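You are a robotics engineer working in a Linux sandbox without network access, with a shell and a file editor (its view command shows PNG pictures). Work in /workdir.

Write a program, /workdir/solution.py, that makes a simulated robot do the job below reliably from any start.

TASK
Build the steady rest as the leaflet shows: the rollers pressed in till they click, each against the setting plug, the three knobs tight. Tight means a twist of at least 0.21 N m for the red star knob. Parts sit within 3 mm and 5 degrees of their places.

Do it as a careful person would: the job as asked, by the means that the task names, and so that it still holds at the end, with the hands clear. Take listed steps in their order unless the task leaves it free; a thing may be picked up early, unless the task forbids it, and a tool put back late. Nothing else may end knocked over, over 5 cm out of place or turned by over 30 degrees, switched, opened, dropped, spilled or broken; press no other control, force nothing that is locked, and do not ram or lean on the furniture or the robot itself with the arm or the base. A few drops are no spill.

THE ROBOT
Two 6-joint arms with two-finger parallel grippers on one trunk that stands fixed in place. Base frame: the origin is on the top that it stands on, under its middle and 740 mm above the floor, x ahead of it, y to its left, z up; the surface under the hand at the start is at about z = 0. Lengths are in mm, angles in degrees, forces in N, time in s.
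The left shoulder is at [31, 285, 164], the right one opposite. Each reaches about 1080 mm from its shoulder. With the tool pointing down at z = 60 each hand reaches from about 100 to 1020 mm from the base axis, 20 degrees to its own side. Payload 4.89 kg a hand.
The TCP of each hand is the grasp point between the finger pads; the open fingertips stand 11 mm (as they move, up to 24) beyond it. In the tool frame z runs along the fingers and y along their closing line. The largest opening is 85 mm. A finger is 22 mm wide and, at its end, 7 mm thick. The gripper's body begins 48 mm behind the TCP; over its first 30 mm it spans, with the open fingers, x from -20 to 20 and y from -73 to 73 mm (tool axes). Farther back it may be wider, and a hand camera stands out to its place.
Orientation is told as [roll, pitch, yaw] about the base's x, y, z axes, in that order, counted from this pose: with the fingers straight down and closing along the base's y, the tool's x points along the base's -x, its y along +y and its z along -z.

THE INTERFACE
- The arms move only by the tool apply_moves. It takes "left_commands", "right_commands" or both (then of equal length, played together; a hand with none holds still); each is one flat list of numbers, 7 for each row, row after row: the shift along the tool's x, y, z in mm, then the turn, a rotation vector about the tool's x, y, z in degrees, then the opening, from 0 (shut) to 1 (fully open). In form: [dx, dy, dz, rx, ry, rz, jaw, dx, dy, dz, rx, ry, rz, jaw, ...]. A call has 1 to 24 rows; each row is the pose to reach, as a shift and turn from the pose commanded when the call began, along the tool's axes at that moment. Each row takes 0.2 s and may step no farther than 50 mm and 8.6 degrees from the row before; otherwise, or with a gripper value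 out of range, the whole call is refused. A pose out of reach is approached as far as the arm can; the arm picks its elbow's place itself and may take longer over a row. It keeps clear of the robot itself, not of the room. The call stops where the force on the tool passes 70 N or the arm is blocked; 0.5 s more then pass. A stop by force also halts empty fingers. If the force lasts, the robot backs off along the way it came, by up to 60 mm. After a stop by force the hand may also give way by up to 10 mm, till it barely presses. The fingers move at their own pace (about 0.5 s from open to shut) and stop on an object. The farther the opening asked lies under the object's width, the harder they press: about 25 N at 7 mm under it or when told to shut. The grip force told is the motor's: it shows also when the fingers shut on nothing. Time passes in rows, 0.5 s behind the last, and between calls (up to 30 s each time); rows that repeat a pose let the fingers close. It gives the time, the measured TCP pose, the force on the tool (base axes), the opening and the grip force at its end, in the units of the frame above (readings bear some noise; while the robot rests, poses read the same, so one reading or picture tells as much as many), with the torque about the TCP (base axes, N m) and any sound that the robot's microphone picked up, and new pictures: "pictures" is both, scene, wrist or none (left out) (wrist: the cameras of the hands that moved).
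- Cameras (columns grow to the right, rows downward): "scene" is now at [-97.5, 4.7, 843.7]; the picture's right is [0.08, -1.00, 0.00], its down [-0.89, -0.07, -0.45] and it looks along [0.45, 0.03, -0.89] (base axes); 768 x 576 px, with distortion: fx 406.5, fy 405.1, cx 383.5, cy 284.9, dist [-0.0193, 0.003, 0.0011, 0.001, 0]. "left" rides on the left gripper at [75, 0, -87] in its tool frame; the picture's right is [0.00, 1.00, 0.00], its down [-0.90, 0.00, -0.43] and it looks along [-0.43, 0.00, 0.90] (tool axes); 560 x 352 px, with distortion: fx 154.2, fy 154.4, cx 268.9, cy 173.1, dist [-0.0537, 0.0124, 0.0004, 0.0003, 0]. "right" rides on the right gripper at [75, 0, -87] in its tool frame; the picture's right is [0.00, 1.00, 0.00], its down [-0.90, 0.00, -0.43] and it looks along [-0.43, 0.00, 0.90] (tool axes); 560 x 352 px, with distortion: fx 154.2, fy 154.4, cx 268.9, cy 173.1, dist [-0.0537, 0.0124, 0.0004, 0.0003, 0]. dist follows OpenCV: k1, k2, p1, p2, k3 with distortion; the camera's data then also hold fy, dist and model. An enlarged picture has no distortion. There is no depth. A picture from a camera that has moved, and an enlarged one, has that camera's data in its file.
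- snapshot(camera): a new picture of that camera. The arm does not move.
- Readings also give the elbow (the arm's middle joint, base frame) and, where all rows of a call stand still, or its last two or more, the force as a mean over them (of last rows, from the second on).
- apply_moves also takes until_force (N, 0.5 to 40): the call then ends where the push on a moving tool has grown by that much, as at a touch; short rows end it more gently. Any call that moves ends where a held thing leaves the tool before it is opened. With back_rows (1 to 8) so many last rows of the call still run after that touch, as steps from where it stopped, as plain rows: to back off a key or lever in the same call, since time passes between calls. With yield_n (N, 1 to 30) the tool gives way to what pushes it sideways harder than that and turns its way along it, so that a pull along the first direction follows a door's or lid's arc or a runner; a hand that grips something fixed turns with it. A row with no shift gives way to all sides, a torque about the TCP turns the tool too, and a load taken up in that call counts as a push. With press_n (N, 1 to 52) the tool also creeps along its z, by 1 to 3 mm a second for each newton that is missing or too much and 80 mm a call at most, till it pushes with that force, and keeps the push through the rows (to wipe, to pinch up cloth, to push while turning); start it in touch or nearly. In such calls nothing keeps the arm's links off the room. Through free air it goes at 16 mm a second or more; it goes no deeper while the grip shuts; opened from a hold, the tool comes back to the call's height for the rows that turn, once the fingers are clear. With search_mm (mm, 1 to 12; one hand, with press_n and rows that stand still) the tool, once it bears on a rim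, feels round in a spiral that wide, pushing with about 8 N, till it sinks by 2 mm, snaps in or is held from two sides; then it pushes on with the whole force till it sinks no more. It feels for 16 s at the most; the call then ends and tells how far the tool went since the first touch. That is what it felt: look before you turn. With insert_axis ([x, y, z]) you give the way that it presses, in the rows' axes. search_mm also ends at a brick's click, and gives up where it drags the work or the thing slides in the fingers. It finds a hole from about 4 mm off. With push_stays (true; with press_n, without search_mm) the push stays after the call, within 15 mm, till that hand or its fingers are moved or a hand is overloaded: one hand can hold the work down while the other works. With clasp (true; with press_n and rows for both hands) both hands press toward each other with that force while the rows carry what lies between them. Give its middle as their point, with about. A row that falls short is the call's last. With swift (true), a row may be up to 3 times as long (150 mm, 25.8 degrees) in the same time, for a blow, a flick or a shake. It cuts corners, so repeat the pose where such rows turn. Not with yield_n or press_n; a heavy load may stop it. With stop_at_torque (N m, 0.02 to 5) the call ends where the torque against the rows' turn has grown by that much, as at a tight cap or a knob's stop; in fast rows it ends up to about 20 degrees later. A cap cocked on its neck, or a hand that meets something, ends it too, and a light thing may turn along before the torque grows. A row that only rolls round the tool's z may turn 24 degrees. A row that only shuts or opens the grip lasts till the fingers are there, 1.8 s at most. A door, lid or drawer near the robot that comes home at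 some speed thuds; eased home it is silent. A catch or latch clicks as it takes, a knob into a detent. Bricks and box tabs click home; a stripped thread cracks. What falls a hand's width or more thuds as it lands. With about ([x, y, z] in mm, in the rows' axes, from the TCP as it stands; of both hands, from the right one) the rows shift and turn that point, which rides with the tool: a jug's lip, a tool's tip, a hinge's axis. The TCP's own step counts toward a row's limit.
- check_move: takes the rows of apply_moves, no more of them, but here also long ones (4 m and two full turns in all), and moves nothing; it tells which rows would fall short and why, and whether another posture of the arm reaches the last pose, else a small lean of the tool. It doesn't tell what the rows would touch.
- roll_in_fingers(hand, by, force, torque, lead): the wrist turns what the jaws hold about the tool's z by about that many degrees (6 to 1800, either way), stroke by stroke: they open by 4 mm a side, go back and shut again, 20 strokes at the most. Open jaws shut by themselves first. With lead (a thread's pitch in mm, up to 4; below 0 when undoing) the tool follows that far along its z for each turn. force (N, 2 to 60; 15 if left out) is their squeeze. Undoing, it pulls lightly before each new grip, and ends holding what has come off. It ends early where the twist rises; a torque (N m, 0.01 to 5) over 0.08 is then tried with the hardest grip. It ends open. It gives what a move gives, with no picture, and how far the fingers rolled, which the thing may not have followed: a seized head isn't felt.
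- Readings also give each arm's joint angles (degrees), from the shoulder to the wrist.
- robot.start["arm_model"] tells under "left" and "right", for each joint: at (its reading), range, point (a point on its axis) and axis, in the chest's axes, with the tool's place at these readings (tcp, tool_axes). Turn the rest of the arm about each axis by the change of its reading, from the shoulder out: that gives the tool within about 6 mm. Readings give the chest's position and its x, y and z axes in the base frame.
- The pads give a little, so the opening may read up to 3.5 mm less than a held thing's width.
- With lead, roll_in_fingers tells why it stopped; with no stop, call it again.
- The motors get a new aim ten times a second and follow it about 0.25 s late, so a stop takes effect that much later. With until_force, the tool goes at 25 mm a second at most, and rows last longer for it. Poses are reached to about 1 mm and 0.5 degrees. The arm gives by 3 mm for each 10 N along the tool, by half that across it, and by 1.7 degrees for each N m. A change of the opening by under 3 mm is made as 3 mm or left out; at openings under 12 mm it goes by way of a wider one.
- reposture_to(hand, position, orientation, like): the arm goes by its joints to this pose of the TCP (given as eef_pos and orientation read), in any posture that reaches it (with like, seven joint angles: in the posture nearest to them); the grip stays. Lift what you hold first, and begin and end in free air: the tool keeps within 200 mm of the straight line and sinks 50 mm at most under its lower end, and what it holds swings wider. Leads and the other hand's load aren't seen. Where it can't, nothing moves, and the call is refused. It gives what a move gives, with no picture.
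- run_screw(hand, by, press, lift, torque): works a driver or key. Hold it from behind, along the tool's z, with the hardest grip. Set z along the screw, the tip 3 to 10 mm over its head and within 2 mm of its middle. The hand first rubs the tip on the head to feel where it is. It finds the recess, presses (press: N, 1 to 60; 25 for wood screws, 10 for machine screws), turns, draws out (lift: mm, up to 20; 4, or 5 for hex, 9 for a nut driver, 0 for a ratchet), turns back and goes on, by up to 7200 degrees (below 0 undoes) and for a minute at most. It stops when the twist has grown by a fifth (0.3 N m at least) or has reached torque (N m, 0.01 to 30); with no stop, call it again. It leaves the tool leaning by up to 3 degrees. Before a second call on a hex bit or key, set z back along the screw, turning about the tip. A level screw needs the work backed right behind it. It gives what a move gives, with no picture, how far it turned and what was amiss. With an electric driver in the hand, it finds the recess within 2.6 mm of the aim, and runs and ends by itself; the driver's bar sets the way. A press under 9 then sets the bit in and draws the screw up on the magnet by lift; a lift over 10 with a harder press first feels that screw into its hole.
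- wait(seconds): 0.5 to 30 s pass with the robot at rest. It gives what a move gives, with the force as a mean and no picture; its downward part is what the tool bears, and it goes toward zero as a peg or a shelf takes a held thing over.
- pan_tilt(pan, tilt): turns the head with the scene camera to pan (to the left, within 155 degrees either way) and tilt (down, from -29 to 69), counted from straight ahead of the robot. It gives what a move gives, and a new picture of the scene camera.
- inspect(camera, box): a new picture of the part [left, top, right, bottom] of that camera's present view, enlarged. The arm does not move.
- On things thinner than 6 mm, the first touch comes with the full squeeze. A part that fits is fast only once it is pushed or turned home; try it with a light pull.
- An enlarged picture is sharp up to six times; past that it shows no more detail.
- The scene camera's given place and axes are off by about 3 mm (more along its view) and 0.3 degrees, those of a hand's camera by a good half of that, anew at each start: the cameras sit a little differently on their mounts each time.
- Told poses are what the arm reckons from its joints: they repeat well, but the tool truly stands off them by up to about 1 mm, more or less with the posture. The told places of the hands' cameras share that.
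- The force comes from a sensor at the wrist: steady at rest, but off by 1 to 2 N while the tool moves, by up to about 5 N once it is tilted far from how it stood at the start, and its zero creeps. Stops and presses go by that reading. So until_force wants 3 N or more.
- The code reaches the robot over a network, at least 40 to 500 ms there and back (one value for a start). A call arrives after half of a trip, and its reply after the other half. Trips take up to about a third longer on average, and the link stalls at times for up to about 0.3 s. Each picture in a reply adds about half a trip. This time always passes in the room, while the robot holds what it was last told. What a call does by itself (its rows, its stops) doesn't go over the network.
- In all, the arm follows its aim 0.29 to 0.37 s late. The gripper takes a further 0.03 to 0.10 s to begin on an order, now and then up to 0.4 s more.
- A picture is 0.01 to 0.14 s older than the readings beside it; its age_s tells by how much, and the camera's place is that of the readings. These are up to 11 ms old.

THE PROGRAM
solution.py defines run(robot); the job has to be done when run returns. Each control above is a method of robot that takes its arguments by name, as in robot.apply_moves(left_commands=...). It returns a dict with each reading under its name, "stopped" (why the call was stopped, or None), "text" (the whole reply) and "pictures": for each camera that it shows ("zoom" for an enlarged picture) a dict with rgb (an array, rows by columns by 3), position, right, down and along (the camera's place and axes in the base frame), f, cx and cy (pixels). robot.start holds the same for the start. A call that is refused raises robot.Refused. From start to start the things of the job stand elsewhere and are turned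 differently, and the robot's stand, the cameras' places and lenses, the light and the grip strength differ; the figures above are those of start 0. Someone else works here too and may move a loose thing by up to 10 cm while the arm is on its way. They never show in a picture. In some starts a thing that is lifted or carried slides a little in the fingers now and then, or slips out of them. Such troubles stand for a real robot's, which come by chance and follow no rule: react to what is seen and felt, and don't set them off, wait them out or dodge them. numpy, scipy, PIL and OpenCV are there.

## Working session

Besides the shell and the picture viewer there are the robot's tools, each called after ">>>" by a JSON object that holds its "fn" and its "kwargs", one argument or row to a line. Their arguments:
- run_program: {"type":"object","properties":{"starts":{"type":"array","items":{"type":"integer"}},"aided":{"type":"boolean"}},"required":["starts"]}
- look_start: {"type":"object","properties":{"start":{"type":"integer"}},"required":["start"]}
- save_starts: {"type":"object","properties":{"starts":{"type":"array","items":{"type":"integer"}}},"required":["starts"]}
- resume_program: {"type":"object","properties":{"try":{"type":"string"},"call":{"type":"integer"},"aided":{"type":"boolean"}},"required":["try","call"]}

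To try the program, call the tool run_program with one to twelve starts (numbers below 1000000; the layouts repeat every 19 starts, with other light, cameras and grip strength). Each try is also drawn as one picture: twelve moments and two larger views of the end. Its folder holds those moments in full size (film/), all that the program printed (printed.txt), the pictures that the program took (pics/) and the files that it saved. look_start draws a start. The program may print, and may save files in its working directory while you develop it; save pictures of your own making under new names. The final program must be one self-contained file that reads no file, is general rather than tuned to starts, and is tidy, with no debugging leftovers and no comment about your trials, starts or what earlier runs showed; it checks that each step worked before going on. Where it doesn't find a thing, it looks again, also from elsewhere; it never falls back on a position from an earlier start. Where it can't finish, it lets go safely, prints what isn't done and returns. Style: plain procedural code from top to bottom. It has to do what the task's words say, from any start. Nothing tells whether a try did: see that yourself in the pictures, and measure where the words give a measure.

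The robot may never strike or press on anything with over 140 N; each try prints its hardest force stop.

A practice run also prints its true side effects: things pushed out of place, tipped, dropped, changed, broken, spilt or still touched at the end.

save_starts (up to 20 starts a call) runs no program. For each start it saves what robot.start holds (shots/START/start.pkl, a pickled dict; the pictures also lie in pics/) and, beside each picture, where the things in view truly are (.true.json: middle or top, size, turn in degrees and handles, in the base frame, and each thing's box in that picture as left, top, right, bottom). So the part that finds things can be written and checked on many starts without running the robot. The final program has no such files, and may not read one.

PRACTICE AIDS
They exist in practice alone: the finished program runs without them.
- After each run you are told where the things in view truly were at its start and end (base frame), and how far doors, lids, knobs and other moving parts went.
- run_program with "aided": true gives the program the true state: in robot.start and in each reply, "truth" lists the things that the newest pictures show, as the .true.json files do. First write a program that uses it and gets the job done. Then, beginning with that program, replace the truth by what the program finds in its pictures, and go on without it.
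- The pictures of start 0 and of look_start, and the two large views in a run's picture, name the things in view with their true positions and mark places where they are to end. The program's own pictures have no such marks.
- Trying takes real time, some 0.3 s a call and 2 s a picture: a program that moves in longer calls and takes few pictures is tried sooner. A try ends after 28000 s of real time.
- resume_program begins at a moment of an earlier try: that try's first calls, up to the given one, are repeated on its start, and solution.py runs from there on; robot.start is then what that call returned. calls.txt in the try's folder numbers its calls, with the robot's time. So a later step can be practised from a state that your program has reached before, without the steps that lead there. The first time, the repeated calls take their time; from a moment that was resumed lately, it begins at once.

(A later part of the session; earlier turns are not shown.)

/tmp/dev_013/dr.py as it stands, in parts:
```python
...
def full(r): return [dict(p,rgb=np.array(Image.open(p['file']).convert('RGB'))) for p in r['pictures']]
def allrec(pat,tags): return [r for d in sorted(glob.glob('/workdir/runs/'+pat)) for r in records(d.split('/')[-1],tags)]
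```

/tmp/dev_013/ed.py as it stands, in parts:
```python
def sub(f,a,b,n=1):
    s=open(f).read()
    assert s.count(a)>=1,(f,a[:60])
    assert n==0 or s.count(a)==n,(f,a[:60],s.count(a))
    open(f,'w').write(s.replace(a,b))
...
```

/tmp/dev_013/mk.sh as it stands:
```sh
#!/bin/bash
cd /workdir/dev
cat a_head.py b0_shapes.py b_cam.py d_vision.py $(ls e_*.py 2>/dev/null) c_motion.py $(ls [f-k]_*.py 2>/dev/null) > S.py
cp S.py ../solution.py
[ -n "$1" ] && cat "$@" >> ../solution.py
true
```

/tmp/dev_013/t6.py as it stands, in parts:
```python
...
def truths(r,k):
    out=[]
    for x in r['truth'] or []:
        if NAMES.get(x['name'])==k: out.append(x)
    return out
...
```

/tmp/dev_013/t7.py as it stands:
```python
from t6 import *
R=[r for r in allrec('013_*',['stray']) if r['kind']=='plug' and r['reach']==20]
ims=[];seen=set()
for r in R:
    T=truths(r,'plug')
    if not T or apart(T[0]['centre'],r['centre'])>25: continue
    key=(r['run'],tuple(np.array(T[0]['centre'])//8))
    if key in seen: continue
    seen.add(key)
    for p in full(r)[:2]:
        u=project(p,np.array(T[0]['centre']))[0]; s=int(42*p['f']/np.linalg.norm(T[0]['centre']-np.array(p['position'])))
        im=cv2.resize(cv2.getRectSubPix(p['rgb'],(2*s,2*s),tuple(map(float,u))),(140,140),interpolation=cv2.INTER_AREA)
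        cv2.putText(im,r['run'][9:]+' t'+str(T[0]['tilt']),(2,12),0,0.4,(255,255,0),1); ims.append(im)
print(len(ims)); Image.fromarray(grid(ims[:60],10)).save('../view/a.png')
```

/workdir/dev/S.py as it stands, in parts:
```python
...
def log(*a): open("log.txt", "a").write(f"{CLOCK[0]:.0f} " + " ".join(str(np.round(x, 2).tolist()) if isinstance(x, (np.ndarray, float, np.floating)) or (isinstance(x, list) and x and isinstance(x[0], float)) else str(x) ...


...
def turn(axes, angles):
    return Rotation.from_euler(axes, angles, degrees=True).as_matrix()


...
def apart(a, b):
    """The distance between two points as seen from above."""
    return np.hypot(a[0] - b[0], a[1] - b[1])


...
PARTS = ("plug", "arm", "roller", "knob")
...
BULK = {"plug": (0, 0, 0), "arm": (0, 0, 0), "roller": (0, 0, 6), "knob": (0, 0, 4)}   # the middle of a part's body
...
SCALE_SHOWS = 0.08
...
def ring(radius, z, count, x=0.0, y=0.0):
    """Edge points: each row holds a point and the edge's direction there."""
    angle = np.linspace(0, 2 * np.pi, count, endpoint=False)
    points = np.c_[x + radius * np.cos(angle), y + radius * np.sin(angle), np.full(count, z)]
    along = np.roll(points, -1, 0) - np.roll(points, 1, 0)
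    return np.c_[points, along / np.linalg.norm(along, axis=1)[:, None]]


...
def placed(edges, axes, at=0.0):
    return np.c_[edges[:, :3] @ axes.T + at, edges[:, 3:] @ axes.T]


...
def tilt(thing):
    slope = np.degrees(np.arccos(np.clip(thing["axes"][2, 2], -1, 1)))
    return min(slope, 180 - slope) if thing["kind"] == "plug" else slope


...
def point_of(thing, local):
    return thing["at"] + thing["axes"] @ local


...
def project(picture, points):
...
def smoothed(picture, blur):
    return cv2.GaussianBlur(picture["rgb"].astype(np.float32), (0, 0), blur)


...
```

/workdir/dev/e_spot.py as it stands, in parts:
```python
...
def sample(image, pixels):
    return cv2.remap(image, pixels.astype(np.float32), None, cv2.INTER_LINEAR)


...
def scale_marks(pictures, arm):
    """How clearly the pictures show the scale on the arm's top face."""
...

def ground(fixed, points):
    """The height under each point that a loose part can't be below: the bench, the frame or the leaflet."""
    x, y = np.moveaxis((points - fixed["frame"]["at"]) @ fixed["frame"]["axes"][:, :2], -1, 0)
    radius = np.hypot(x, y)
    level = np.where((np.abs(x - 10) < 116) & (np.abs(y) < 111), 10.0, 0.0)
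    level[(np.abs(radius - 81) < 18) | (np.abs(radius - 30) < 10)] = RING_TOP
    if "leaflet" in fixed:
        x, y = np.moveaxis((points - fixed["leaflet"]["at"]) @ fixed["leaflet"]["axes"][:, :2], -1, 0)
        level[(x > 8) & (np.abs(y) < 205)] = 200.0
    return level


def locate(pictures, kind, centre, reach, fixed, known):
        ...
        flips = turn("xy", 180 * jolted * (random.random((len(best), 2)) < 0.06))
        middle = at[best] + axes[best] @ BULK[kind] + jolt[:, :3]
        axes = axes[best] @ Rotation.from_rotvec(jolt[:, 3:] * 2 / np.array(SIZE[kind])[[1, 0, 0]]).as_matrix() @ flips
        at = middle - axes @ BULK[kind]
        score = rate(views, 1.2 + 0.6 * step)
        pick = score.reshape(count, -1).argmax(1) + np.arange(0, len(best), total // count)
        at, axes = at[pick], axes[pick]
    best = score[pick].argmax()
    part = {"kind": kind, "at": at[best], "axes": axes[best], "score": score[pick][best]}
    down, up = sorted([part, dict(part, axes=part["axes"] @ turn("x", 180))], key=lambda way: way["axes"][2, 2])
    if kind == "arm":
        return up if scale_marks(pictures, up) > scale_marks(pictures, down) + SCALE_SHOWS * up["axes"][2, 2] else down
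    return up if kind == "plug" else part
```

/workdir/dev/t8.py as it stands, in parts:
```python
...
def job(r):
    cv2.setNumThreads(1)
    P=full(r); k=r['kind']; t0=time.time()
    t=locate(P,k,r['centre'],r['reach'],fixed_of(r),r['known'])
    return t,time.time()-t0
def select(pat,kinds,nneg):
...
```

```bash
cd /workdir/dev && cat dr.py ed.py t8.py t7.py t10.py x_probe.py; ls ../runs | tail -40
```

```text
import pickle,glob,numpy as np
from PIL import Image
def records(run,tags=None):
    F=sorted(glob.glob(f'/workdir/runs/{run}/pics/*_zoom.png'),key=lambda f:int(f.split('/')[-1].split('_')[0]))
    out=[]
    try: f=open(f'/workdir/runs/{run}/rec.pkl','rb')
    except FileNotFoundError: return out
    while True:
        try: r=pickle.load(f)
        except EOFError: break
        if tags and r['tag'] not in tags: continue
        r['run']=run
        for p in r['pictures']: p['file']=F[p['id']]
        out.append(r)
    return out
def full(r): return [dict(p,rgb=np.array(Image.open(p['file']).convert('RGB'))) for p in r['pictures']]
def allrec(pat,tags): return [r for d in sorted(glob.glob('/workdir/runs/'+pat)) for r in records(d.split('/')[-1],tags)]
def sub(f,a,b,n=1):
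    s=open(f).read()
    assert s.count(a)>=1,(f,a[:60])
    assert n==0 or s.count(a)==n,(f,a[:60],s.count(a))
    open(f,'w').write(s.replace(a,b))
def fn(f,name,new):
    """replace top-level function name by text new ('' deletes)"""
    import re
    s=open(f).read()
    m=re.search(r'^def '+name+r'\(.*?(?=^def |^# -----|\Z)',s,re.S|re.M)
    assert m,(f,name)
    tail='\n\n' if m.end()<len(s) or s.endswith('\n\n\n') else ''
    t=new.strip('\n')+'\n'+tail if new.strip() else ''
    open(f,'w').write(s[:m.start()]+t+s[m.end():])
from t6 import *
import re,multiprocessing as mp
def fixed_of(r):
    if 'fixed' in r: return r['fixed']
    out={}
    for l in open(f"../runs/{r['run']}/log.txt"):
        if ' survey ' in l:
            for k,a,y in re.findall(r"'(frame|leaflet)(\[.*?\])y([-\d.]+)t",l): out[k]={'kind':k,'at':np.array(eval(a)),'axes':turn('z',float(y))}
            return out
def job(r):
    cv2.setNumThreads(1)
    P=full(r); k=r['kind']; t0=time.time()
    t=locate(P,k,r['centre'],r['reach'],fixed_of(r),r['known'])
    return t,time.time()-t0
def select(pat,kinds,nneg):
    R=[r for r in allrec(pat,['stray']) if r['kind'] in kinds]; out=[];seen=set();neg=[]
    for r in R:
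        T=[x for x in truths(r,r['kind']) if not any(o['kind']==r['kind'] and np.linalg.norm(o['at']-x['centre'])<12 for o in r['known'])]
        T=[x for x in T if max(abs(np.array(x['centre'][:2])-r['centre'][:2]))<r['reach']+15]
        r['T']=T
        key=(r['run'],r['reach'],tuple(np.array(T[0]['centre'] if T else r['centre'])//15))
        if key in seen: continue
        seen.add(key); (out if T else neg).append(r)
    return out+neg[::max(1,len(neg)//max(1,nneg))][:nneg]
if __name__=='__main__':
    R=select(sys.argv[1],sys.argv[2].split(','),int(sys.argv[3])); ims=[]
    with mp.Pool(2) as pool: res=pool.map(job,R,1)
    pos={20:[],110:[]};neg={20:[],110:[]}
    for i,(r,(t,dt)) in enumerate(zip(R,res)):
        s=f"{t['score']:.2f}"
        rr=20 if r['reach']<50 else 110
        if r['T']:
            x=min(r['T'],key=lambda x:np.linalg.norm(t['at']-x['centre'])); d=t['at']-x['centre']; tt=min(x['tilt'],180-x['tilt']) if t['kind']=='plug' else x['tilt']
            bad=np.linalg.norm(d)>(4 if rr==20 else 12) or (rr==20 and abs(tilt(t)-tt)>12)
            if bad: print(i,r['run'],int(r['clock']),t['kind'],r['reach'],d.round(1),f"z{x['centre'][2]:.0f} t{tilt(t):.0f}/{tt}",s,'BAD')
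            else: pos[rr].append(s+t['kind'][0]+str(tt))
        else: neg[rr].append(s+t['kind'][0]); bad=t['score']>float(sys.argv[4])
        if bad:
            for p in full(r)[:2]:
                im=draw(p,t); cv2.putText(im,f"{i} {t['score']:.2f}",(5,20),0,0.7,(255,255,0),2); ims.append(cv2.resize(im,None,fx=.6,fy=.6,interpolation=cv2.INTER_AREA))
    for rr in pos: print('pos',rr,len(pos[rr]),*sorted(pos[rr])[:14]); print('neg',rr,len(neg[rr]),*sorted(neg[rr])[::-1][:10])
    print('time',np.mean([d for _,d in res]))
    if ims: Image.fromarray(grid(ims[:20],4)).save('../view/a.png')
from t6 import *
R=[r for r in allrec('014_*',['stray']) if r['kind']=='knob' and r['reach']==15]
ims=[];seen=set()
for r in R:
    T=[t for t in truths(r,'knob') if apart(t['centre'],r['centre'])<15]
    if not T: continue
    key=(r['run'],T[0]['tilt'])
    if key in seen: continue
    seen.add(key)
    for p in full(r)[:2]:
        u=project(p,np.array(T[0]['centre']))[0]; s=int(28*p['f']/np.linalg.norm(T[0]['centre']-np.array(p['position'])))
        im=cv2.resize(cv2.getRectSubPix(p['rgb'],(2*s,2*s),tuple(map(float,u))),(140,140),interpolation=cv2.INTER_AREA)
        cv2.putText(im,r['run'][9:]+' t'+str(T[0]['tilt']),(2,12),0,0.4,(255,255,0),1); ims.append(im)
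print(len(ims)); Image.fromarray(grid(ims[:40],10)).save('../view/a.png')
from t6 import *
import re
rows=[]
for r in allrec('01[34]_*',['identify']):
    L=[l for l in open(f"../runs/{r['run']}/log.txt") if ' ident ' in l and abs(int(l.split()[0])-r['clock'])<3]
    if not L: continue
    m=re.search(r'(\[.*?\])y.*u([\d.]+) ?([\d.]*)',L[0]); at=np.array(eval(m[1])); u=float(m[2])
    T=[t for t in truths(r,r['kind']) if apart(t['centre'],at)<4 and abs(t['centre'][2]-at[2])<2.5 and (t['tilt']<5 or r['kind']=='plug' and t['tilt']>175)]
    rows.append((r['kind'],bool(T),u,round(float(m[3] or 0),2)))
for k in PARTS:
    print(k,'pos',sorted(x[2] for x in rows if x[0]==k and x[1])[:12],'neg',sorted((x[2],x[3]) for x in rows if x[0]==k and not x[1])[::-1][:8])
print('scale',sorted(x[3] for x in rows if x[0]=='arm' and x[1])[:8])
rows=[]
for r in allrec('014_*',['seat']):
    L=[l for l in open(f"../runs/{r['run']}/log.txt") if '  seat ' in l and abs(int(l.split()[0])-r['clock'])<3]
    m=re.search(r'(\[.*?\])y.*\| dz (\S+) tilt (\S+) u (\S+)',L[0]); k=r['seat']['kind']
    T=[t for t in truths(r,k) if apart(t['centre'],r['seat']['at'])<8 and t['centre'][2]>30]
    rows.append((k,bool(T),float(m[4]),float(m[2]),float(m[3]),(T[0]['centre'][2],T[0]['tilt']) if T else None,r['run'][9:],int(r['clock'])))
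for k in PARTS:
    print(k,'pos',*sorted(x[2:] for x in rows if x[0]==k and x[1])[:5],'\n   tilt',*sorted((x[2:] for x in rows if x[0]==k and x[1]),key=lambda x:-x[2])[:4],'\n   neg',*sorted(x[2:5] for x in rows if x[0]==k and not x[1])[::-1][:4])


def run(robot):
    world = {"robot": robot, "hands": {name: new_hand(robot, name) for name in SIDE}, "hand": None,
             "fixed": {}, "loose": [], "built": {}, "clicked": set(), "failed": [], "first look": None, "last place": []}
    for name, hand in world["hands"].items():
        swing(hand, 140 * SIDE[name])
    survey(world)
    part = resting("arm", (171, 352), 62)
    world["loose"] = [p for p in world["loose"] if apart(p["at"], part["at"]) > 20]
    rows = obstacles(world)
    for name in SIDE:
        hand = use_hand(world, name)
        hand["opening"] = 32.0
        move(hand, np.array([330, 250, 250, wrist_zero(hand, np.array([330, 250, 250, 0, 0])), 0]))
        for yaw in (62, 242):
            for share in (-0.38, 0, 0.38):
                for pitch in (-55, -40, -25, 0, 25, 40, 55):
                    pose = unwound(hand, grasp_at(part["at"] + share * 88 * heading(62), yaw, pitch, 7))
                    text = robot.check_move(**rows_for(hand, arc(hand, hand["pose"], raised(pose, 100), 0) + [pose]))["text"]
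                    log(name, yaw, share, pitch, "wound %.0f base %.0f other %.0f" % (wrist_turn(hand, pose), clearance(rows[:2], hand, pose, 32), clearance(rows[2:], hand, pose, 32)),
                        text[text.find("row"):][:70] if "fall short" in text else "OK")
011_start2
011_start4
011_start8
012_start0
012_start1
012_start10
012_start12
012_start13
012_start15
012_start17
012_start4
012_start5
012_start6
012_start7
012_start9
013_start0
013_start1
013_start13
013_start14
013_start15
013_start16
013_start2
013_start3
013_start4
013_start5
013_start7
013_start8
014_start0
014_start1
014_start11
014_start13
014_start14
014_start15
014_start16
014_start2
014_start4
014_start5
014_start7
014_start8
015_start15
```

View /workdir/start0/pics/000_scene.png

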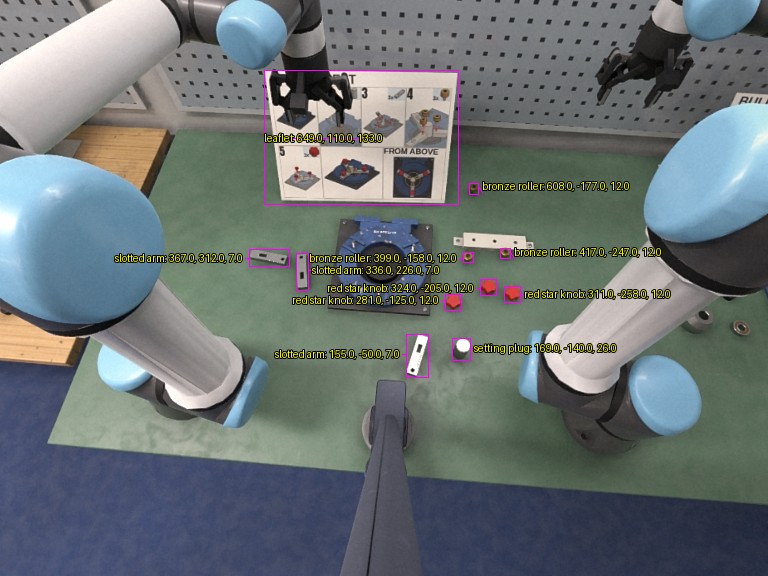

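```bash
cd /workdir/dev && cat t6.py && python t7.py
```

```text
import sys,time,pickle
from dr import *
from S import *
from t5 import draw,NAMES
from ef import grid
def truths(r,k):
    out=[]
    for x in r['truth'] or []:
        if NAMES.get(x['name'])==k: out.append(x)
    return out
if __name__=='__main__':
  R=allrec(sys.argv[1],['stray']); print(len(R)); import collections; print(collections.Counter((r['kind'],r['reach']) for r in R))
  print(R[0]['truth'])
  print([ (r['run'],int(r['clock']),len(r['truth'] or [])) for r in R[:20]])
22
```

View /workdir/view/a.png

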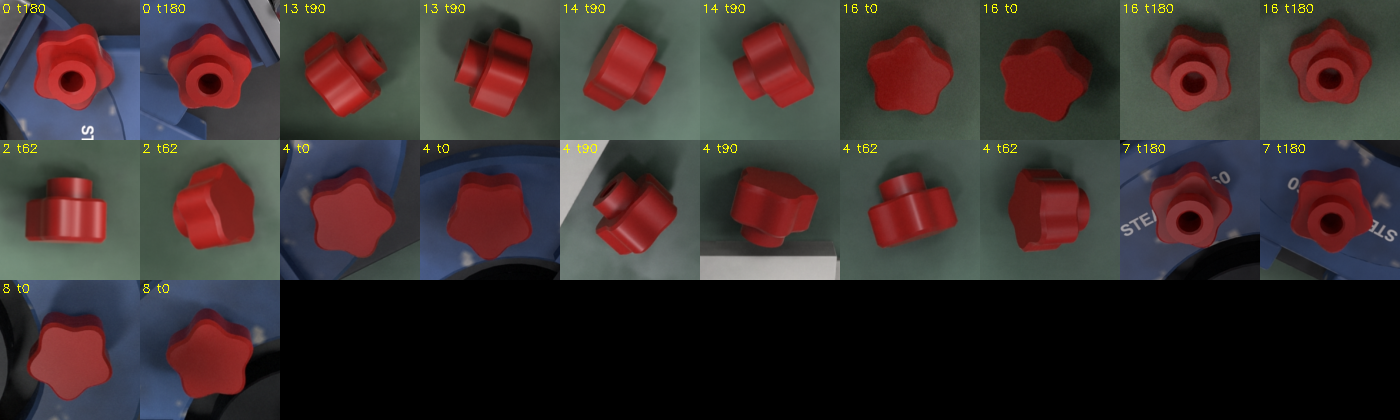

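```bash
cd /workdir/dev && cat > p1.py <<'EOF'
from ed import *
sub('e_spot.py','''def ground(fixed, points):''','''def hub_hole(pictures, knob):
    """How clearly the pictures show the dark hole in the knob's hub."""
    circles = placed(np.vstack([ring(1.8, -11, 16), ring(6, -12, 16)]), knob["axes"], knob["at"])[:, :3]
    shades = [sample(smoothed(picture, 1.0)[..., 0], project(picture, circles).reshape(2, -1, 2)).mean(1)
              for picture in pictures]
    return np.diff(np.log(np.mean(shades, axis=0) + 8))[0]


def right_way_up(pictures, part):
    """A part's edges look much the same when it is turned over: its marks tell which way it lies."""
    kind = part["kind"]
    over = dict(part, at=point_of(part, 2 * np.array(BULK[kind])), axes=part["axes"] @ turn("x", 180))
    down, up = sorted([part, over], key=lambda way: way["axes"][2, 2])
    if kind == "arm":
        return up if scale_marks(pictures, up) > scale_marks(pictures, down) + SCALE_SHOWS * up["axes"][2, 2] else down
    if kind == "knob" and tilt(up) < 35:
        return down if hub_hole(pictures, down) > 0.3 else up
    return up if kind == "plug" else part


def ground(fixed, points):''')
s=open('e_spot.py').read()
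i=s.index('''    part = {"kind": kind, "at": at[best]''')
s=s[:i]+'''    return right_way_up(pictures, {"kind": kind, "at": at[best], "axes": axes[best], "score": score[pick][best]})
'''
open('e_spot.py','w').write(s)
EOF
python p1.py && ./mk.sh && cat > t11.py <<'EOF'
from t8 import *
def job2(r):
    t,_=job(r); P=full(r)
    over=dict(t, at=point_of(t, 2*np.array(BULK['knob'])), axes=t["axes"] @ turn("x", 180))
    down=min([t,over],key=lambda w:w['axes'][2,2])
    return t,hub_hole(P,down)
if __name__=='__main__':
    R=[r for r in select('01[234]_*',['knob'],0)]
    with mp.Pool(2) as pool: res=pool.map(job2,R,1)
    for r,(t,h) in zip(R,res):
        x=min(r['T'],key=lambda x:np.linalg.norm(t['at']-x['centre']))
        print(r['run'],r['reach'],(t['at']-x['centre']).round(1),f"t{tilt(t):.0f}/{x['tilt']} s{t['score']:.2f} hole {h:.2f}")
EOF
OMP_NUM_THREADS=1 timeout 550 python t11.py
```

```text
013_start3 110 [ 0.1 -1.5  1. ] t84/94 s0.59 hole 0.01
013_start3 20 [0.6 0.3 2.1] t94/94 s0.66 hole -0.18
013_start3 110 [0.7 0.6 0.9] t88/90 s0.71 hole 0.03
013_start3 20 [0.4 1.  0.8] t89/90 s0.73 hole -0.02
014_start0 40 [0.8 0.1 0.4] t179/180 s0.81 hole 1.13
014_start0 15 [0.8 0.2 0.5] t180/180 s0.91 hole 1.23
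014_start0 40 [ 0.4 -0.   1. ] t179/180 s0.87 hole 1.30
014_start13 40 [ 0.3 -0.2  0.5] t90/90 s0.72 hole -0.07
014_start13 15 [ 0.1 -0.1  0.4] t89/90 s0.79 hole 0.02
014_start13 40 [ 0.1 -0.5  0.5] t91/90 s0.74 hole -0.16
014_start13 15 [ 0.4 -0.9  0.5] t88/90 s0.73 hole 0.01
014_start14 40 [-0.5 -0.8 -0. ] t88/90 s0.75 hole -0.06
014_start14 15 [-0.5 -0.9  0.2] t88/90 s0.73 hole -0.11
014_start16 40 [-0.9  0.9 -0.5] t1/0 s0.99 hole 0.00
014_start16 15 [-0.9  0.6 -0.1] t1/0 s1.01 hole 0.00
014_start16 40 [-1.8  0.3  0.6] t178/180 s0.82 hole 1.21
014_start16 15 [-1.3  0.5  0.4] t180/180 s0.87 hole 1.06
014_start16 40 [-0.2  1.   0.9] t179/180 s0.82 hole 1.17
014_start16 15 [-0.1  0.9  0.5] t179/180 s0.82 hole 1.18
014_start2 40 [-0.2 -0.4  1.2] t61/62 s0.91 hole -0.08
014_start2 15 [-0.  -0.3  1. ] t61/62 s0.93 hole -0.08
014_start4 40 [ 0.1 -0.  -0.6] t1/0 s0.99 hole 0.01
014_start4 15 [ 0.2 -0.2 -0.5] t0/0 s0.99 hole 0.00
014_start4 40 [ 0.2 -0.4  0.6] t89/90 s0.77 hole 0.02
014_start4 15 [-0.  -0.4  0.7] t88/90 s0.78 hole 0.02
014_start4 40 [-1.2  0.8  0.9] t62/62 s0.82 hole -0.08
014_start4 15 [-1.1  0.6  0.9] t62/62 s0.83 hole -0.09
014_start7 40 [0.6 0.5 0.5] t178/180 s0.77 hole 1.20
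014_start7 15 [0.6 0.5 0.5] t180/180 s0.80 hole 1.21
014_start7 40 [ 0.1 -0.1  0.8] t179/180 s0.81 hole 1.35
014_start7 15 [ 0.2 -0.1  0.5] t180/180 s0.81 hole 1.31
014_start7 40 [ 0.2 -0.2  0.3] t179/180 s0.83 hole 1.36
014_start7 15 [0.3 0.2 0.3] t180/180 s0.85 hole 1.24
014_start8 40 [-0.1  0.2  0.4] t1/0 s0.96 hole -0.01
014_start8 15 [0.1 0.1 0.4] t0/0 s1.00 hole 0.02
```

```bash
cd /workdir/dev && sed -i 's/hub_hole(pictures, down) > 0.3/hub_hole(pictures, down) > 0.5/' e_spot.py && grep -n "can't get back" -B14 ../runs/014_start5/log.txt | head -60 | cut -c1-330; echo; grep -n "no way to the arm" -B12 ../runs/014_start16/log.txt | head -40 | cut -c1-330
```

```text
170-1586   ! snap None [229.2, 39.7, 75.2]
171-1587   press 7.5 [-0.2, 0.1, -1.2] [-3.0, 4.0, 18.0] snap
172-1598   seat roller[229.4, 39.8, 47.0]y179.7t0.0s0.83u0.64 [-0.13, 0.18, 0.0] | dz 0.58 tilt 0.35 u 0.66
173-1598 DONE roller 2
174-1598 STEP set_roller 300
175-1608   ident roller[496.4, -291.7, 12.0]y-0.0t0.0s0.70u0.70 
176-1608   no route [532.31, -328.13, 106.8, -180.0, 0.0] [490.1, 419.9, 400.0, 18.15, 0.0] 12 left hand would fall short: row 1, 2 (row 1: joint 3 at its end (1 is at the shoulder); short by 129.0 mm and 0.0 degrees; another posture of the arm reaches th
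177-1612   ! reach orce: 0.0
178-right_joint angles: [-158.1, -10.9, 0.0, 92.0, 81.4, 90.0, 0.0]
179-right_elbow: [137.1, -397.0, 581.0]
180-left joints allow a turn about the tool's z of: [40.0, -300.0]
181-chest position: [0.1, -0.1, 163.9]
182-chest axes: [[1.0, 0.0, 0.0], [0.0, 1.0, 0.0], [0.0, 0.0, 1.0]]
183-head pan, tilt: [-0.1, 62.0]
184:1612 SETBACK the hand can't get back
--
186-right_joint angles: [-158.1, -10.9, 0.0, 92.0, 81.4, 90.0, 0.0]
187-right_elbow: [137.1, -397.0, 581.0]
188-left joints allow a turn about the tool's z of: [40.0, -300.0]
189-chest position: [0.1, -0.1, 163.9]
190-chest axes: [[1.0, 0.0, 0.0], [0.0, 1.0, 0.0], [0.0, 0.0, 1.0]]
191-head pan, tilt: [-0.1, 62.0]
192-1615   no route [531.2, -325.4, 198.8, -179.9, 0.2] [490.1, 419.9, 400.0, 18.15, 0.0] 12 left hand would fall short: row 1, 2 (row 1: joint 3 at its end (1 is at the shoulder); short by 112.0 mm and 0.0 degrees; another posture of the arm reaches th
193-1616   ! reach orce: 0.0
194-right_joint angles: [-158.1, -10.9, 0.0, 92.0, 81.4, 90.0, 0.0]
195-right_elbow: [137.1, -397.0, 581.0]
196-left joints allow a turn about the tool's z of: [40.0, -300.0]
197-chest position: [0.1, -0.1, 163.9]
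198-chest axes: [[1.0, 0.0, 0.0], [0.0, 1.0, 0.0], [0.0, 0.0, 1.0]]
199-head pan, tilt: [-0.1, 62.0]
200:1616 SETBACK the hand can't get back
--
202-right_joint angles: [-158.1, -10.9, 0.0, 92.0, 81.4, 90.0, 0.0]
203-right_elbow: [137.1, -397.0, 581.0]
204-left joints allow a turn about the tool's z of: [40.0, -300.0]
205-chest position: [0.1, -0.1, 163.9]
206-chest axes: [[1.0, 0.0, 0.0], [0.0, 1.0, 0.0], [0.0, 0.0, 1.0]]
207-head pan, tilt: [-0.1, 62.0]
208-1619   no route [528.3, -322.5, 208.5, -179.91, 0.6] [490.1, 419.9, 400.0, 18.15, 0.0] 12 left hand would fall short: row 1, 2 (row 1: joint 3 at its end (1 is at the shoulder); short by 106.0 mm and 0.0 degrees; another posture of the arm reaches th
209-1621   ! reach orce: 0.0
210-right_joint angles: [-158.1, -10.9, 0.0, 92.0, 81.4, 90.0, 0.0]
211-right_elbow: [137.1, -397.0, 581.0]
212-left joints allow a turn about the tool's z of: [40.0, -300.0]
213-chest position: [0.1, -0.1, 163.9]
214-chest axes: [[1.0, 0.0, 0.0], [0.0, 1.0, 0.0], [0.0, 0.0, 1.0]]
215-head pan, tilt: [-0.1, 62.0]
216:1621 SETBACK the hand can't get back
--
218-right_joint angles: [-158.1, -10.9, 0.0, 92.0, 81.4, 90.0, 0.0]
219-right_elbow: [137.1, -397.0, 581.0]
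220-left joints allow a turn about the tool's z of: [40.0, -300.0]
221-chest position: [0.1, -0.1, 163.9]
222-chest axes: [[1.0, 0.0, 0.0], [0.0, 1.0, 0.0], [0.0, 0.0, 1.0]]
223-head pan, tilt: [-0.1, 62.0]
224-1624   no route [527.0, -319.1, 218.0, -179.9, 0.7] [490.1, 419.9, 400.0, 18.15, 0.0] 12 left hand would fall short: row 1, 2 (row 1: joint 3 at its end (1 is at the shoulder); short by 92.0 mm and 0.0 degrees; another posture of the arm reaches the
225-1625   ! reach orce: 0.1
226-right_joint angles: [-158.1, -10.9, 0.0, 92.0, 81.4, 90.0, 0.0]
227-right_elbow: [137.1, -397.0, 581.0]
228-left joints allow a turn about the tool's z of: [40.0, -300.0]
229-chest position: [0.1, -0.1, 163.9]

23-191   insert arm [-0.05, 0.63, 24.4] [0.25, -0.07, 0.5] [0.8, 0.0, -1.3]
24-200   seat arm[292.6, 48.1, 39.0]y60.3t0.0s0.76u0.83 [-0.13, 0.09, 0.0] | dz -0.56 tilt 0.12 u 0.85
25-200 DONE arm 1
26-200 STEP set_arm 180
27-207   ident arm[164.0, 221.1, 7.0]y-123.8t0.0s0.72u0.74 0.029999999329447746
28-216   stray 40 arm[165.4, 220.5, 7.8]y-123.8t167.9s0.86u0.00
29-230   stray 15 arm[164.8, 220.5, 7.2]y-123.7t173.8s0.84u0.00
30-243   take arm [171.6, 230.71, 23.7, 56.31, 55.0] [0.4, -0.11, 0.3] 21.8 [1.8, 1.8, 2.8]
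31-252   set down [188.29, 209.62, 56.48, 66.44, -35.0] [188.6, 209.8, 56.8] [0.7, -1.6, 0.7]
32-269   stray 40 arm[195.3, 227.0, 43.7]y133.6t89.8s0.59u0.00
33-283   stray 15 arm[198.0, 225.7, 43.7]y-24.8t90.1s0.48u0.00
34-283   no route [195.37, 227.16, 142.78, 180.0, 0.0] [205.75, 243.72, 117.95, 66.66, 55.0] 3 right hand would fall short: row 3, 4 (row 3: joint 3 at its end (1 is at the shoulder); short by 3.0 mm and 7.0 degrees; no clear posture reaches the last pose
35:283 SETBACK there is no way to the arm
36-304 survey ['frame[265.4, -7.0, 32.0]y-0.3t0.0s0.52u0.81', 'leaflet[471.4, -7.9, 0.0]y0.0t0.0s0.89u0.00', 'rack[353.9, -272.4, 7.5]y-0.4t0.0s0.81u0.45', 'arm[36.8, 226.8, 7.0]y16.0t0.0s0.65u0.00', 'roller[292.4, -192.9, 12.0]y0.0t0.0s0.00u0.00', 'roller[312.9, -297.6, 12.0]y0.0t0.0s0.00u0.00', 'roller[404.9, -149.9, 12.0]y0.0
37-304 changes [[320.0, 33.0], [227.0, 249.0], [262.0, 13.0], [275.0, 45.0]]
38-304 STEP set_arm 180
39-328   seat arm[196.8, -8.1, 39.0]y180.0t0.0s0.16u0.16 [-3.03, -0.89, 0.0] | dz 0.95 tilt 0.92 u 0.18
40-339   stray 40 arm[350.9, 78.1, 51.2]y-100.7t115.8s0.37u0.00
41-353   stray 15 arm[338.0, 85.4, 56.5]y-3.4t105.4s0.33u0.00
42-367   stray 40 arm[195.9, 226.9, 44.1]y71.4t89.7s0.60u0.00
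43-380   stray 15 arm[195.5, 226.9, 44.1]y132.2t89.9s0.64u0.00
44-380   no route [195.98, 226.85, 142.97, -90.0, 0.0] [203.72, 244.77, 118.28, 65.33, 54.97] 4 right hand would fall short: row 4, 5 (row 4: joint 3 at its end (1 is at the shoulder); short by 2.0 mm and 5.0 degrees; no clear posture reaches the last pose
45:380 SETBACK there is no way to the arm
```

```bash
cd /workdir/dev && grep -n "no grasp" -B10 ../runs/014_start15/log.txt | head -50 | cut -c1-330; echo; grep -v "no route" ../runs/015_start15/log.txt | grep OK | cut -c1-200
```

```text
67-672   no route [490.1, 419.95, 399.92, 18.16, 0.0] [185.29, 378.94, 23.7, 61.78, 55.0] 5 left hand would fall short: row 5, 6 (row 5: the arm would meet the robot's body; short by 97.0 mm and 15.0 degrees; no clear posture reaches the last pose from
68-672   no route [490.1, 419.95, 399.92, 18.16, 0.0] [176.96, 363.43, 23.7, 61.78, 55.0] 6 left hand would fall short: row 5, 6, 7 (row 5: the arm would meet the robot's body; short by 22.0 mm and 3.0 degrees; no clear posture reaches the last pose fr
69-672   no route [490.1, 419.95, 399.92, 18.16, 0.0] [157.02, 326.27, 23.7, -118.22, 55.0] 7 left hand would fall short: row 7, 8 (row 7: the arm would meet the robot's body; short by 10.0 mm and 3.0 degrees; no clear posture reaches the last pose from 
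70-672   no route [490.1, 419.95, 399.92, 18.16, 0.0] [191.53, 390.57, 23.7, 61.78, 55.0] 5 left hand would fall short: row 5, 6 (row 5: the arm would meet the robot's body; short by 44.0 mm and 7.0 degrees; no clear posture reaches the last pose from 
71-672   no route [490.1, 419.95, 399.92, 18.16, 0.0] [150.78, 314.64, 23.7, -118.22, 55.0] 7 left hand would fall short: row 7, 8 (row 7: the arm would meet the robot's body; short by 6.0 mm and 2.0 degrees; another posture of the arm reaches the last p
72-672   no route [490.1, 419.95, 399.92, 18.16, 0.0] [150.78, 314.64, 23.7, -118.22, 55.0] 7 left hand would fall short: row 7, 8 (row 7: the arm would meet the robot's body; short by 16.0 mm and 6.0 degrees; another posture of the arm reaches the last 
73-672   no route [490.1, 419.95, 399.92, 18.16, 0.0] [150.78, 314.64, 23.7, -118.22, 55.0] 7 left hand would fall short: row 7, 8 (row 7: the arm would meet the robot's body; short by 4.0 mm and 1.0 degrees; another posture of the arm reaches the last p
74-672   no route [490.1, 419.95, 399.92, 18.16, 0.0] [150.78, 314.64, 23.7, -118.22, 55.0] 7 left hand would fall short: row 7, 8 (row 7: the arm would meet the robot's body; short by 5.0 mm and 2.0 degrees; another posture of the arm reaches the last p
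75-672   no route [490.1, 419.95, 399.92, 18.16, 0.0] [150.78, 314.64, 23.7, -118.22, 55.0] 7 left hand would fall short: row 7, 8 (row 7: the arm would meet the robot's body; short by 13.0 mm and 5.0 degrees; another posture of the arm reaches the last 
76-672   no route [490.1, 419.95, 399.92, 18.16, 0.0] [189.26, 386.35, 26.92, 61.78, 30.0] 5 left hand would fall short: row 5, 6 (row 5: the arm would meet the robot's body; short by 80.0 mm and 9.0 degrees; no clear posture reaches the last pose from 
77:672   no grasp arm[171.2, 352.6, 7.0]y61.8t0.0s0.57u0.85
--
85-758   no route [490.2, 420.1, 399.98, 18.16, 0.0] [185.09, 378.81, 23.7, 61.81, 55.0] 5 left hand would fall short: row 5, 6 (row 5: the arm would meet the robot's body; short by 98.0 mm and 15.0 degrees; no clear posture reaches the last pose from
86-758   no route [490.2, 420.1, 399.98, 18.16, 0.0] [176.78, 363.3, 23.7, 61.81, 55.0] 6 left hand would fall short: row 5, 6, 7 (row 5: the arm would meet the robot's body; short by 24.0 mm and 4.0 degrees; no clear posture reaches the last pose fr
87-758   no route [490.2, 420.1, 399.98, 18.16, 0.0] [156.86, 326.12, 23.7, -118.19, 55.0] 7 left hand would fall short: row 7, 8 (row 7: the arm would meet the robot's body; short by 10.0 mm and 3.0 degrees; no clear posture reaches the last pose from 
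88-758   no route [490.2, 420.1, 399.98, 18.16, 0.0] [191.33, 390.44, 23.7, 61.81, 55.0] 5 left hand would fall short: row 5, 6 (row 5: the arm would meet the robot's body; short by 44.0 mm and 7.0 degrees; no clear posture reaches the last pose from 
89-758   no route [490.2, 420.1, 399.98, 18.16, 0.0] [150.62, 314.49, 23.7, -118.19, 55.0] 7 left hand would fall short: row 7, 8 (row 7: the arm would meet the robot's body; short by 6.0 mm and 2.0 degrees; another posture of the arm reaches the last p
90-758   no route [490.2, 420.1, 399.98, 18.16, 0.0] [150.62, 314.49, 23.7, -118.19, 55.0] 7 left hand would fall short: row 7, 8 (row 7: the arm would meet the robot's body; short by 15.0 mm and 6.0 degrees; another posture of the arm reaches the last 
91-758   no route [490.2, 420.1, 399.98, 18.16, 0.0] [150.62, 314.49, 23.7, -118.19, 55.0] 7 left hand would fall short: row 7, 8 (row 7: the arm would meet the robot's body; short by 4.0 mm and 1.0 degrees; another posture of the arm reaches the last p
92-758   no route [490.2, 420.1, 399.98, 18.16, 0.0] [150.62, 314.49, 23.7, -118.19, 55.0] 7 left hand would fall short: row 7, 8 (row 7: the arm would meet the robot's body; short by 5.0 mm and 2.0 degrees; another posture of the arm reaches the last p
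93-758   no route [490.2, 420.1, 399.98, 18.16, 0.0] [150.62, 314.49, 23.7, -118.19, 55.0] 7 left hand would fall short: row 7, 8 (row 7: the arm would meet the robot's body; short by 12.0 mm and 5.0 degrees; another posture of the arm reaches the last 
94-758   no route [490.2, 420.1, 399.98, 18.16, 0.0] [189.07, 386.22, 26.92, 61.81, 30.0] 5 left hand would fall short: row 5, 6 (row 5: the arm would meet the robot's body; short by 79.0 mm and 9.0 degrees; no clear posture reaches the last pose from 
95:758   no grasp arm[171.0, 352.5, 7.0]y61.8t0.0s0.57u0.84
--
103-844   no route [490.12, 419.95, 400.02, 18.16, 0.0] [185.25, 378.81, 23.7, 61.79, 55.0] 5 left hand would fall short: row 5, 6 (row 5: the arm would meet the robot's body; short by 98.0 mm and 15.0 degrees; no clear posture reaches the last pose from
104-844   no route [490.12, 419.95, 400.02, 18.16, 0.0] [176.93, 363.3, 23.7, 61.79, 55.0] 6 left hand would fall short: row 5, 6, 7 (row 5: the arm would meet the robot's body; short by 24.0 mm and 4.0 degrees; no clear posture reaches the last pose fr
105-844   no route [490.12, 419.95, 400.02, 18.16, 0.0] [156.99, 326.13, 23.7, -118.21, 55.0] 7 left hand would fall short: row 7, 8 (row 7: the arm would meet the robot's body; short by 10.0 mm and 3.0 degrees; no clear posture reaches the last pose from 
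106-844   no route [490.12, 419.95, 400.02, 18.16, 0.0] [191.49, 390.44, 23.7, 61.79, 55.0] 5 left hand would fall short: row 5, 6 (row 5: the arm would meet the robot's body; short by 44.0 mm and 7.0 degrees; no clear posture reaches the last pose from 
107-844   no route [490.12, 419.95, 400.02, 18.16, 0.0] [150.75, 314.5, 23.7, -118.21, 55.0] 7 left hand would fall short: row 7, 8 (row 7: the arm would meet the robot's body; short by 7.0 mm and 2.0 degrees; another posture of the arm reaches the last p
108-844   no route [490.12, 419.95, 400.02, 18.16, 0.0] [150.75, 314.5, 23.7, -118.21, 55.0] 7 left hand would fall short: row 7, 8 (row 7: the arm would meet the robot's body; short by 17.0 mm and 6.0 degrees; another posture of the arm reaches the last 
109-844   no route [490.12, 419.95, 400.02, 18.16, 0.0] [150.75, 314.5, 23.7, -118.21, 55.0] 7 left hand would fall short: row 7, 8 (row 7: the arm would meet the robot's body; short by 4.0 mm and 1.0 degrees; another posture of the arm reaches the last p
110-844   no route [490.12, 419.95, 400.02, 18.16, 0.0] [150.75, 314.5, 23.7, -118.21, 55.0] 7 left hand would fall short: row 7, 8 (row 7: the arm would meet the robot's body; short by 6.0 mm and 2.0 degrees; another posture of the arm reaches the last p
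111-844   no route [490.12, 419.95, 400.02, 18.16, 0.0] [150.75, 314.5, 23.7, -118.21, 55.0] 7 left hand would fall short: row 7, 8 (row 7: the arm would meet the robot's body; short by 13.0 mm and 5.0 degrees; another posture of the arm reaches the last 
112-844   no route [490.12, 419.95, 400.02, 18.16, 0.0] [189.23, 386.22, 26.92, 61.79, 30.0] 5 left hand would fall short: row 5, 6 (row 5: the arm would meet the robot's body; short by 80.0 mm and 9.0 degrees; no clear posture reaches the last pose from 
113:844   no grasp arm[171.1, 352.5, 7.0]y61.8t0.0s0.56u0.84
--
121-930   no route [490.22, 419.9, 399.95, 18.16, 0.0] [185.23, 378.67, 23.7, 61.76, 55.0] 5 left hand would fall short: row 5, 6 (row 5: the arm would meet the robot's body; short by 96.0 mm and 15.0 degrees; no clear posture reaches the last pose from
122-930   no route [490.22, 419.9, 399.95, 18.16, 0.0] [176.9, 363.17, 23.7, 61.76, 55.0] 6 left hand would fall short: row 5, 6, 7 (row 5: the arm would meet the robot's body; short by 24.0 mm and 4.0 degrees; no clear posture reaches the last pose fr
123-930   no route [490.22, 419.9, 399.95, 18.16, 0.0] [156.95, 326.01, 23.7, -118.24, 55.0] 7 left hand would fall short: row 7, 8 (row 7: the arm would meet the robot's body; short by 10.0 mm and 3.0 degrees; no clear posture reaches the last pose from 
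124-930   no route [490.22, 419.9, 399.95, 18.16, 0.0] [191.48, 390.3, 23.7, 61.76, 55.0] 5 left hand would fall short: row 5, 6 (row 5: the arm would meet the robot's body; short by 44.0 mm and 7.0 degrees; no clear posture reaches the last pose from 
125-930   no route [490.22, 419.9, 399.95, 18.16, 0.0] [150.7, 314.39, 23.7, -118.24, 55.0] 7 left hand would fall short: row 7, 8 (row 7: the arm would meet the robot's body; short by 6.0 mm and 2.0 degrees; another posture of the arm reaches the last p
126-930   no route [490.22, 419.9, 399.95, 18.16, 0.0] [150.7, 314.39, 23.7, -118.24, 55.0] 7 left hand would fall short: row 7, 8 (row 7: the arm would meet the robot's body; short by 15.0 mm and 6.0 degrees; another posture of the arm reaches the last 
127-930   no route [490.22, 419.9, 399.95, 18.16, 0.0] [150.7, 314.39, 23.7, -118.24, 55.0] 7 left hand would fall short: row 7, 8 (row 7: the arm would meet the robot's body; short by 4.0 mm and 1.0 degrees; another posture of the arm reaches the last p
128-930   no route [490.22, 419.9, 399.95, 18.16, 0.0] [150.7, 314.39, 23.7, -118.24, 55.0] 7 left hand would fall short: row 7, 8 (row 7: the arm would meet the robot's body; short by 5.0 mm and 2.0 degrees; another posture of the arm reaches the last p
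129-930   no route [490.22, 419.9, 399.95, 18.16, 0.0] [150.7, 314.39, 23.7, -118.24, 55.0] 7 left hand would fall short: row 7, 8 (row 7: the arm would meet the robot's body; short by 12.0 mm and 5.0 degrees; another posture of the arm reaches the last 
130-930   no route [490.22, 419.9, 399.95, 18.16, 0.0] [189.21, 386.09, 26.92, 61.76, 30.0] 5 left hand would fall short: row 5, 6 (row 5: the arm would meet the robot's body; short by 80.0 mm and 9.0 degrees; no clear posture reaches the last pose from 
131:930   no grasp arm[171.1, 352.3, 7.0]y61.8t0.0s0.56u0.85
--
139-1016   no route [490.18, 420.0, 399.9, 18.16, 0.0] [185.22, 378.89, 23.7, 61.75, 55.0] 5 left hand would fall short: row 5, 6 (row 5: the arm would meet the robot's body; short by 95.0 mm and 15.0 degrees; no clear posture reaches the last pose from
140-1016   no route [490.18, 420.0, 399.9, 18.16, 0.0] [176.89, 363.39, 23.7, 61.75, 55.0] 6 left hand would fall short: row 5, 6, 7 (row 5: the arm would meet the robot's body; short by 22.0 mm and 3.0 degrees; no clear posture reaches the last pose fr

57 left 62 -0.38 -55 wound 124 base 33 other 20 OK
57 left 242 -0.38 55 wound -56 base 33 other 25 OK
```

```bash
cd /workdir/dev && cat > t12.py <<'EOF'
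from t6 import *
import re
rows=[]
for r in allrec('01[234]_*',['identify']):
    if not r.get('truth'): continue
    L=[l for l in open(f"../runs/{r['run']}/log.txt") if ' ident ' in l and abs(int(l.split()[0])-r['clock'])<3]
    if not L: continue
    m=re.search(r'(\[.*?\])y.*u([\d.]+) ?([\d.]*)',L[0]); at=np.array(eval(m[1])); u=float(m[2])
    T=sorted(truths(r,r['kind']),key=lambda t:apart(t['centre'],at))
    if not T or apart(T[0]['centre'],at)>25: rows.append((r['kind'],'none',u,r['run'][2:],int(r['clock']))); continue
    t=T[0]
    ok=apart(t['centre'],at)<4 and abs(t['centre'][2]-at[2])<2.5 and (t['tilt']<5 or r['kind']=='plug' and t['tilt']>175)
    rows.append((r['kind'],'ok' if ok else 'wrong',u,t['tilt'],round(t['centre'][2]),round(apart(t['centre'],at),1),r['run'][2:]))
for k in PARTS:
    for c in ('ok','wrong','none'):
        L=sorted((x[2:] for x in rows if x[0]==k and x[1]==c),reverse=c!='ok')
        print(k,c,len(L),*L[:9])
EOF
python t12.py; grep right ../runs/015_start15/log.txt | cut -c1-150 | awk '{ if ($5==55||$5==-55||$5==0) print}' | head -20
```

```text
plug ok 36 (0.5, 180, 26, np.float64(0.4), '3_start4') (0.53, 0, 26, np.float64(0.9), '4_start7') (0.53, 180, 26, np.float64(0.6), '3_start4') (0.55, 0, 26, np.float64(0.4), '4_start15') (0.57, 0, 26, np.float64(0.9), '3_start1') (0.58, 0, 26, np.float64(0.1), '4_start5') (0.58, 0, 26, np.float64(0.8), '3_start3') (0.58, 0, 26, np.float64(1.0), '4_start13') (0.58, 0, 26, np.float64(1.3), '3_start13')
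plug wrong 6 (0.14, 90, 15, np.float64(8.9), '3_start0') (0.11, 90, 15, np.float64(14.1), '3_start2') (0.09, 90, 15, np.float64(20.9), '3_start8') (0.09, 90, 15, np.float64(10.1), '3_start13') (0.09, 3, 58, np.float64(6.3), '3_start1') (0.06, 90, 15, np.float64(23.3), '3_start15')
plug none 8 (0.21, '3_start5', 776) (0.17, '3_start5', 863) (0.16, '3_start7', 382) (0.16, '3_start13', 580) (0.16, '3_start0', 983) (0.15, '3_start14', 786) (0.15, '3_start0', 901) (0.12, '3_start5', 343)
arm ok 108 (0.5, 0, 7, np.float64(0.7), '4_start5') (0.69, 0, 7, np.float64(1.4), '4_start16') (0.71, 0, 7, np.float64(1.0), '4_start11') (0.72, 0, 7, np.float64(0.9), '4_start8') (0.72, 0, 7, np.float64(1.2), '4_start15') (0.73, 0, 7, np.float64(0.9), '4_start16') (0.75, 0, 7, np.float64(0.7), '4_start2') (0.76, 0, 7, np.float64(0.4), '4_start5') (0.77, 0, 7, np.float64(1.3), '4_start15')
arm wrong 4 (0.88, 180, 7, np.float64(0.4), '4_start5') (0.74, 180, 7, np.float64(1.1), '4_start16') (0.74, 180, 7, np.float64(0.9), '4_start15') (0.1, 90, 44, np.float64(15.5), '3_start3')
arm none 1 (0.3, '3_start3', 500)
roller ok 46 (0.6, 0, 12, np.float64(0.9), '3_start3') (0.62, 0, 12, np.float64(0.7), '4_start1') (0.62, 0, 12, np.float64(0.9), '4_start0') (0.63, 0, 12, np.float64(0.7), '4_start16') (0.63, 0, 12, np.float64(1.0), '4_start7') (0.64, 0, 12, np.float64(0.9), '4_start1') (0.64, 0, 16, np.float64(0.4), '4_start8') (0.65, 0, 12, np.float64(0.5), '4_start7') (0.65, 0, 12, np.float64(0.9), '4_start7')
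roller wrong 14 (0.35, 180, 12, np.float64(2.3), '4_start0') (0.3, 180, 12, np.float64(1.1), '4_start1') (0.28, 180, 12, np.float64(1.6), '4_start8') (0.26, 180, 12, np.float64(2.3), '4_start8') (0.23, 59, 9, np.float64(7.6), '4_start16') (0.21, 90, 11, np.float64(5.9), '4_start13') (0.2, 90, 11, np.float64(5.7), '4_start2') (0.19, 90, 11, np.float64(7.2), '3_start3') (0.19, 90, 11, np.float64(5.6), '3_start3')
roller none 0
knob ok 51 (0.65, 0, 12, np.float64(0.7), '4_start16') (0.71, 0, 12, np.float64(0.4), '4_start2') (0.72, 0, 12, np.float64(0.6), '4_start13') (0.73, 0, 12, np.float64(0.7), '4_start8') (0.73, 0, 12, np.float64(1.0), '4_start2') (0.73, 0, 12, np.float64(1.1), '4_start8') (0.74, 0, 12, np.float64(0.3), '4_start2') (0.75, 0, 12, np.float64(0.5), '4_start13') (0.75, 0, 12, np.float64(0.6), '4_start4')
knob wrong 32 (0.31, 180, 12, np.float64(2.9), '4_start16') (0.31, 180, 12, np.float64(0.9), '4_start16') (0.3, 180, 12, np.float64(1.6), '4_start16') (0.3, 180, 12, np.float64(1.5), '4_start0') (0.3, 180, 12, np.float64(1.2), '4_start0') (0.3, 180, 12, np.float64(0.9), '4_start0') (0.29, 180, 12, np.float64(1.3), '4_start16') (0.28, 180, 12, np.float64(1.6), '4_start16') (0.28, 180, 12, np.float64(1.0), '4_start16')
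knob none 0
106 right 62 -0.38 -55 wound -14 base -30 other -30 row 5 (row 5: the arm would meet the robot's body; short by 12.0 mm an
106 right 62 -0.38 0 wound -10 base -8 other 62 row 5 (row 5: the arm would meet the other arm; short by 99.0 mm and 0
106 right 62 -0.38 55 wound -8 base -14 other 49 row 3, 4, 5 (row 3: joint 3 at its end (1 is at the shoulder); short b
106 right 62 0 -55 wound -14 base -30 other -30 row 5 (row 5: the arm would meet the robot's body; short by 51.0 mm an
106 right 62 0 0 wound -10 base -18 other 57 row 4, 5 (row 4: the arm would meet the other arm; short by 16.0 mm an
106 right 62 0 55 wound -8 base 2 other 51 row 3, 4, 5 (row 3: joint 3 at its end (1 is at the shoulder); short b
106 right 62 0.38 -55 wound -13 base -30 other -30 row 4, 5 (row 4: the arm would meet the other arm; short by 4.0 mm and
106 right 62 0.38 0 wound -10 base -14 other 62 row 4, 5 (row 4: the arm would meet the other arm; short by 17.0 mm an
106 right 62 0.38 55 wound -8 base 24 other 51 row 3, 4, 5 (row 3: joint 3 at its end (1 is at the shoulder); short b
106 right 242 -0.38 -55 wound 172 base -14 other 49 row 6, 7 (row 6: joint 3 at its end (1 is at the shoulder); short by 3
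106 right 242 -0.38 0 wound 170 base -8 other 62 row 7 (row 7: the arm would meet the other arm; short by 101.0 mm and 
106 right 242 -0.38 55 wound 166 base -30 other -30 row 7 (row 7: the arm would meet the robot's body; short by 12.0 mm an
106 right 242 0 -55 wound 172 base 2 other 51 row 5, 6, 7 (row 5: joint 3 at its end (1 is at the shoulder); short b
106 right 242 0 0 wound 170 base -18 other 57 row 6, 7 (row 6: the arm would meet the other arm; short by 14.0 mm an
106 right 242 0 55 wound 166 base -30 other -30 row 7 (row 7: the arm would meet the robot's body; short by 51.0 mm an
106 right 242 0.38 -55 wound 172 base 24 other 51 row 5, 6, 7 (row 5: joint 3 at its end (1 is at the shoulder); short b
106 right 242 0.38 0 wound 170 base -14 other 62 row 6, 7 (row 6: the arm would meet the other arm; short by 18.0 mm an
106 right 242 0.38 55 wound 167 base -30 other -30 row 6, 7 (row 6: the arm would meet the other arm; short by 41.0 mm an
```

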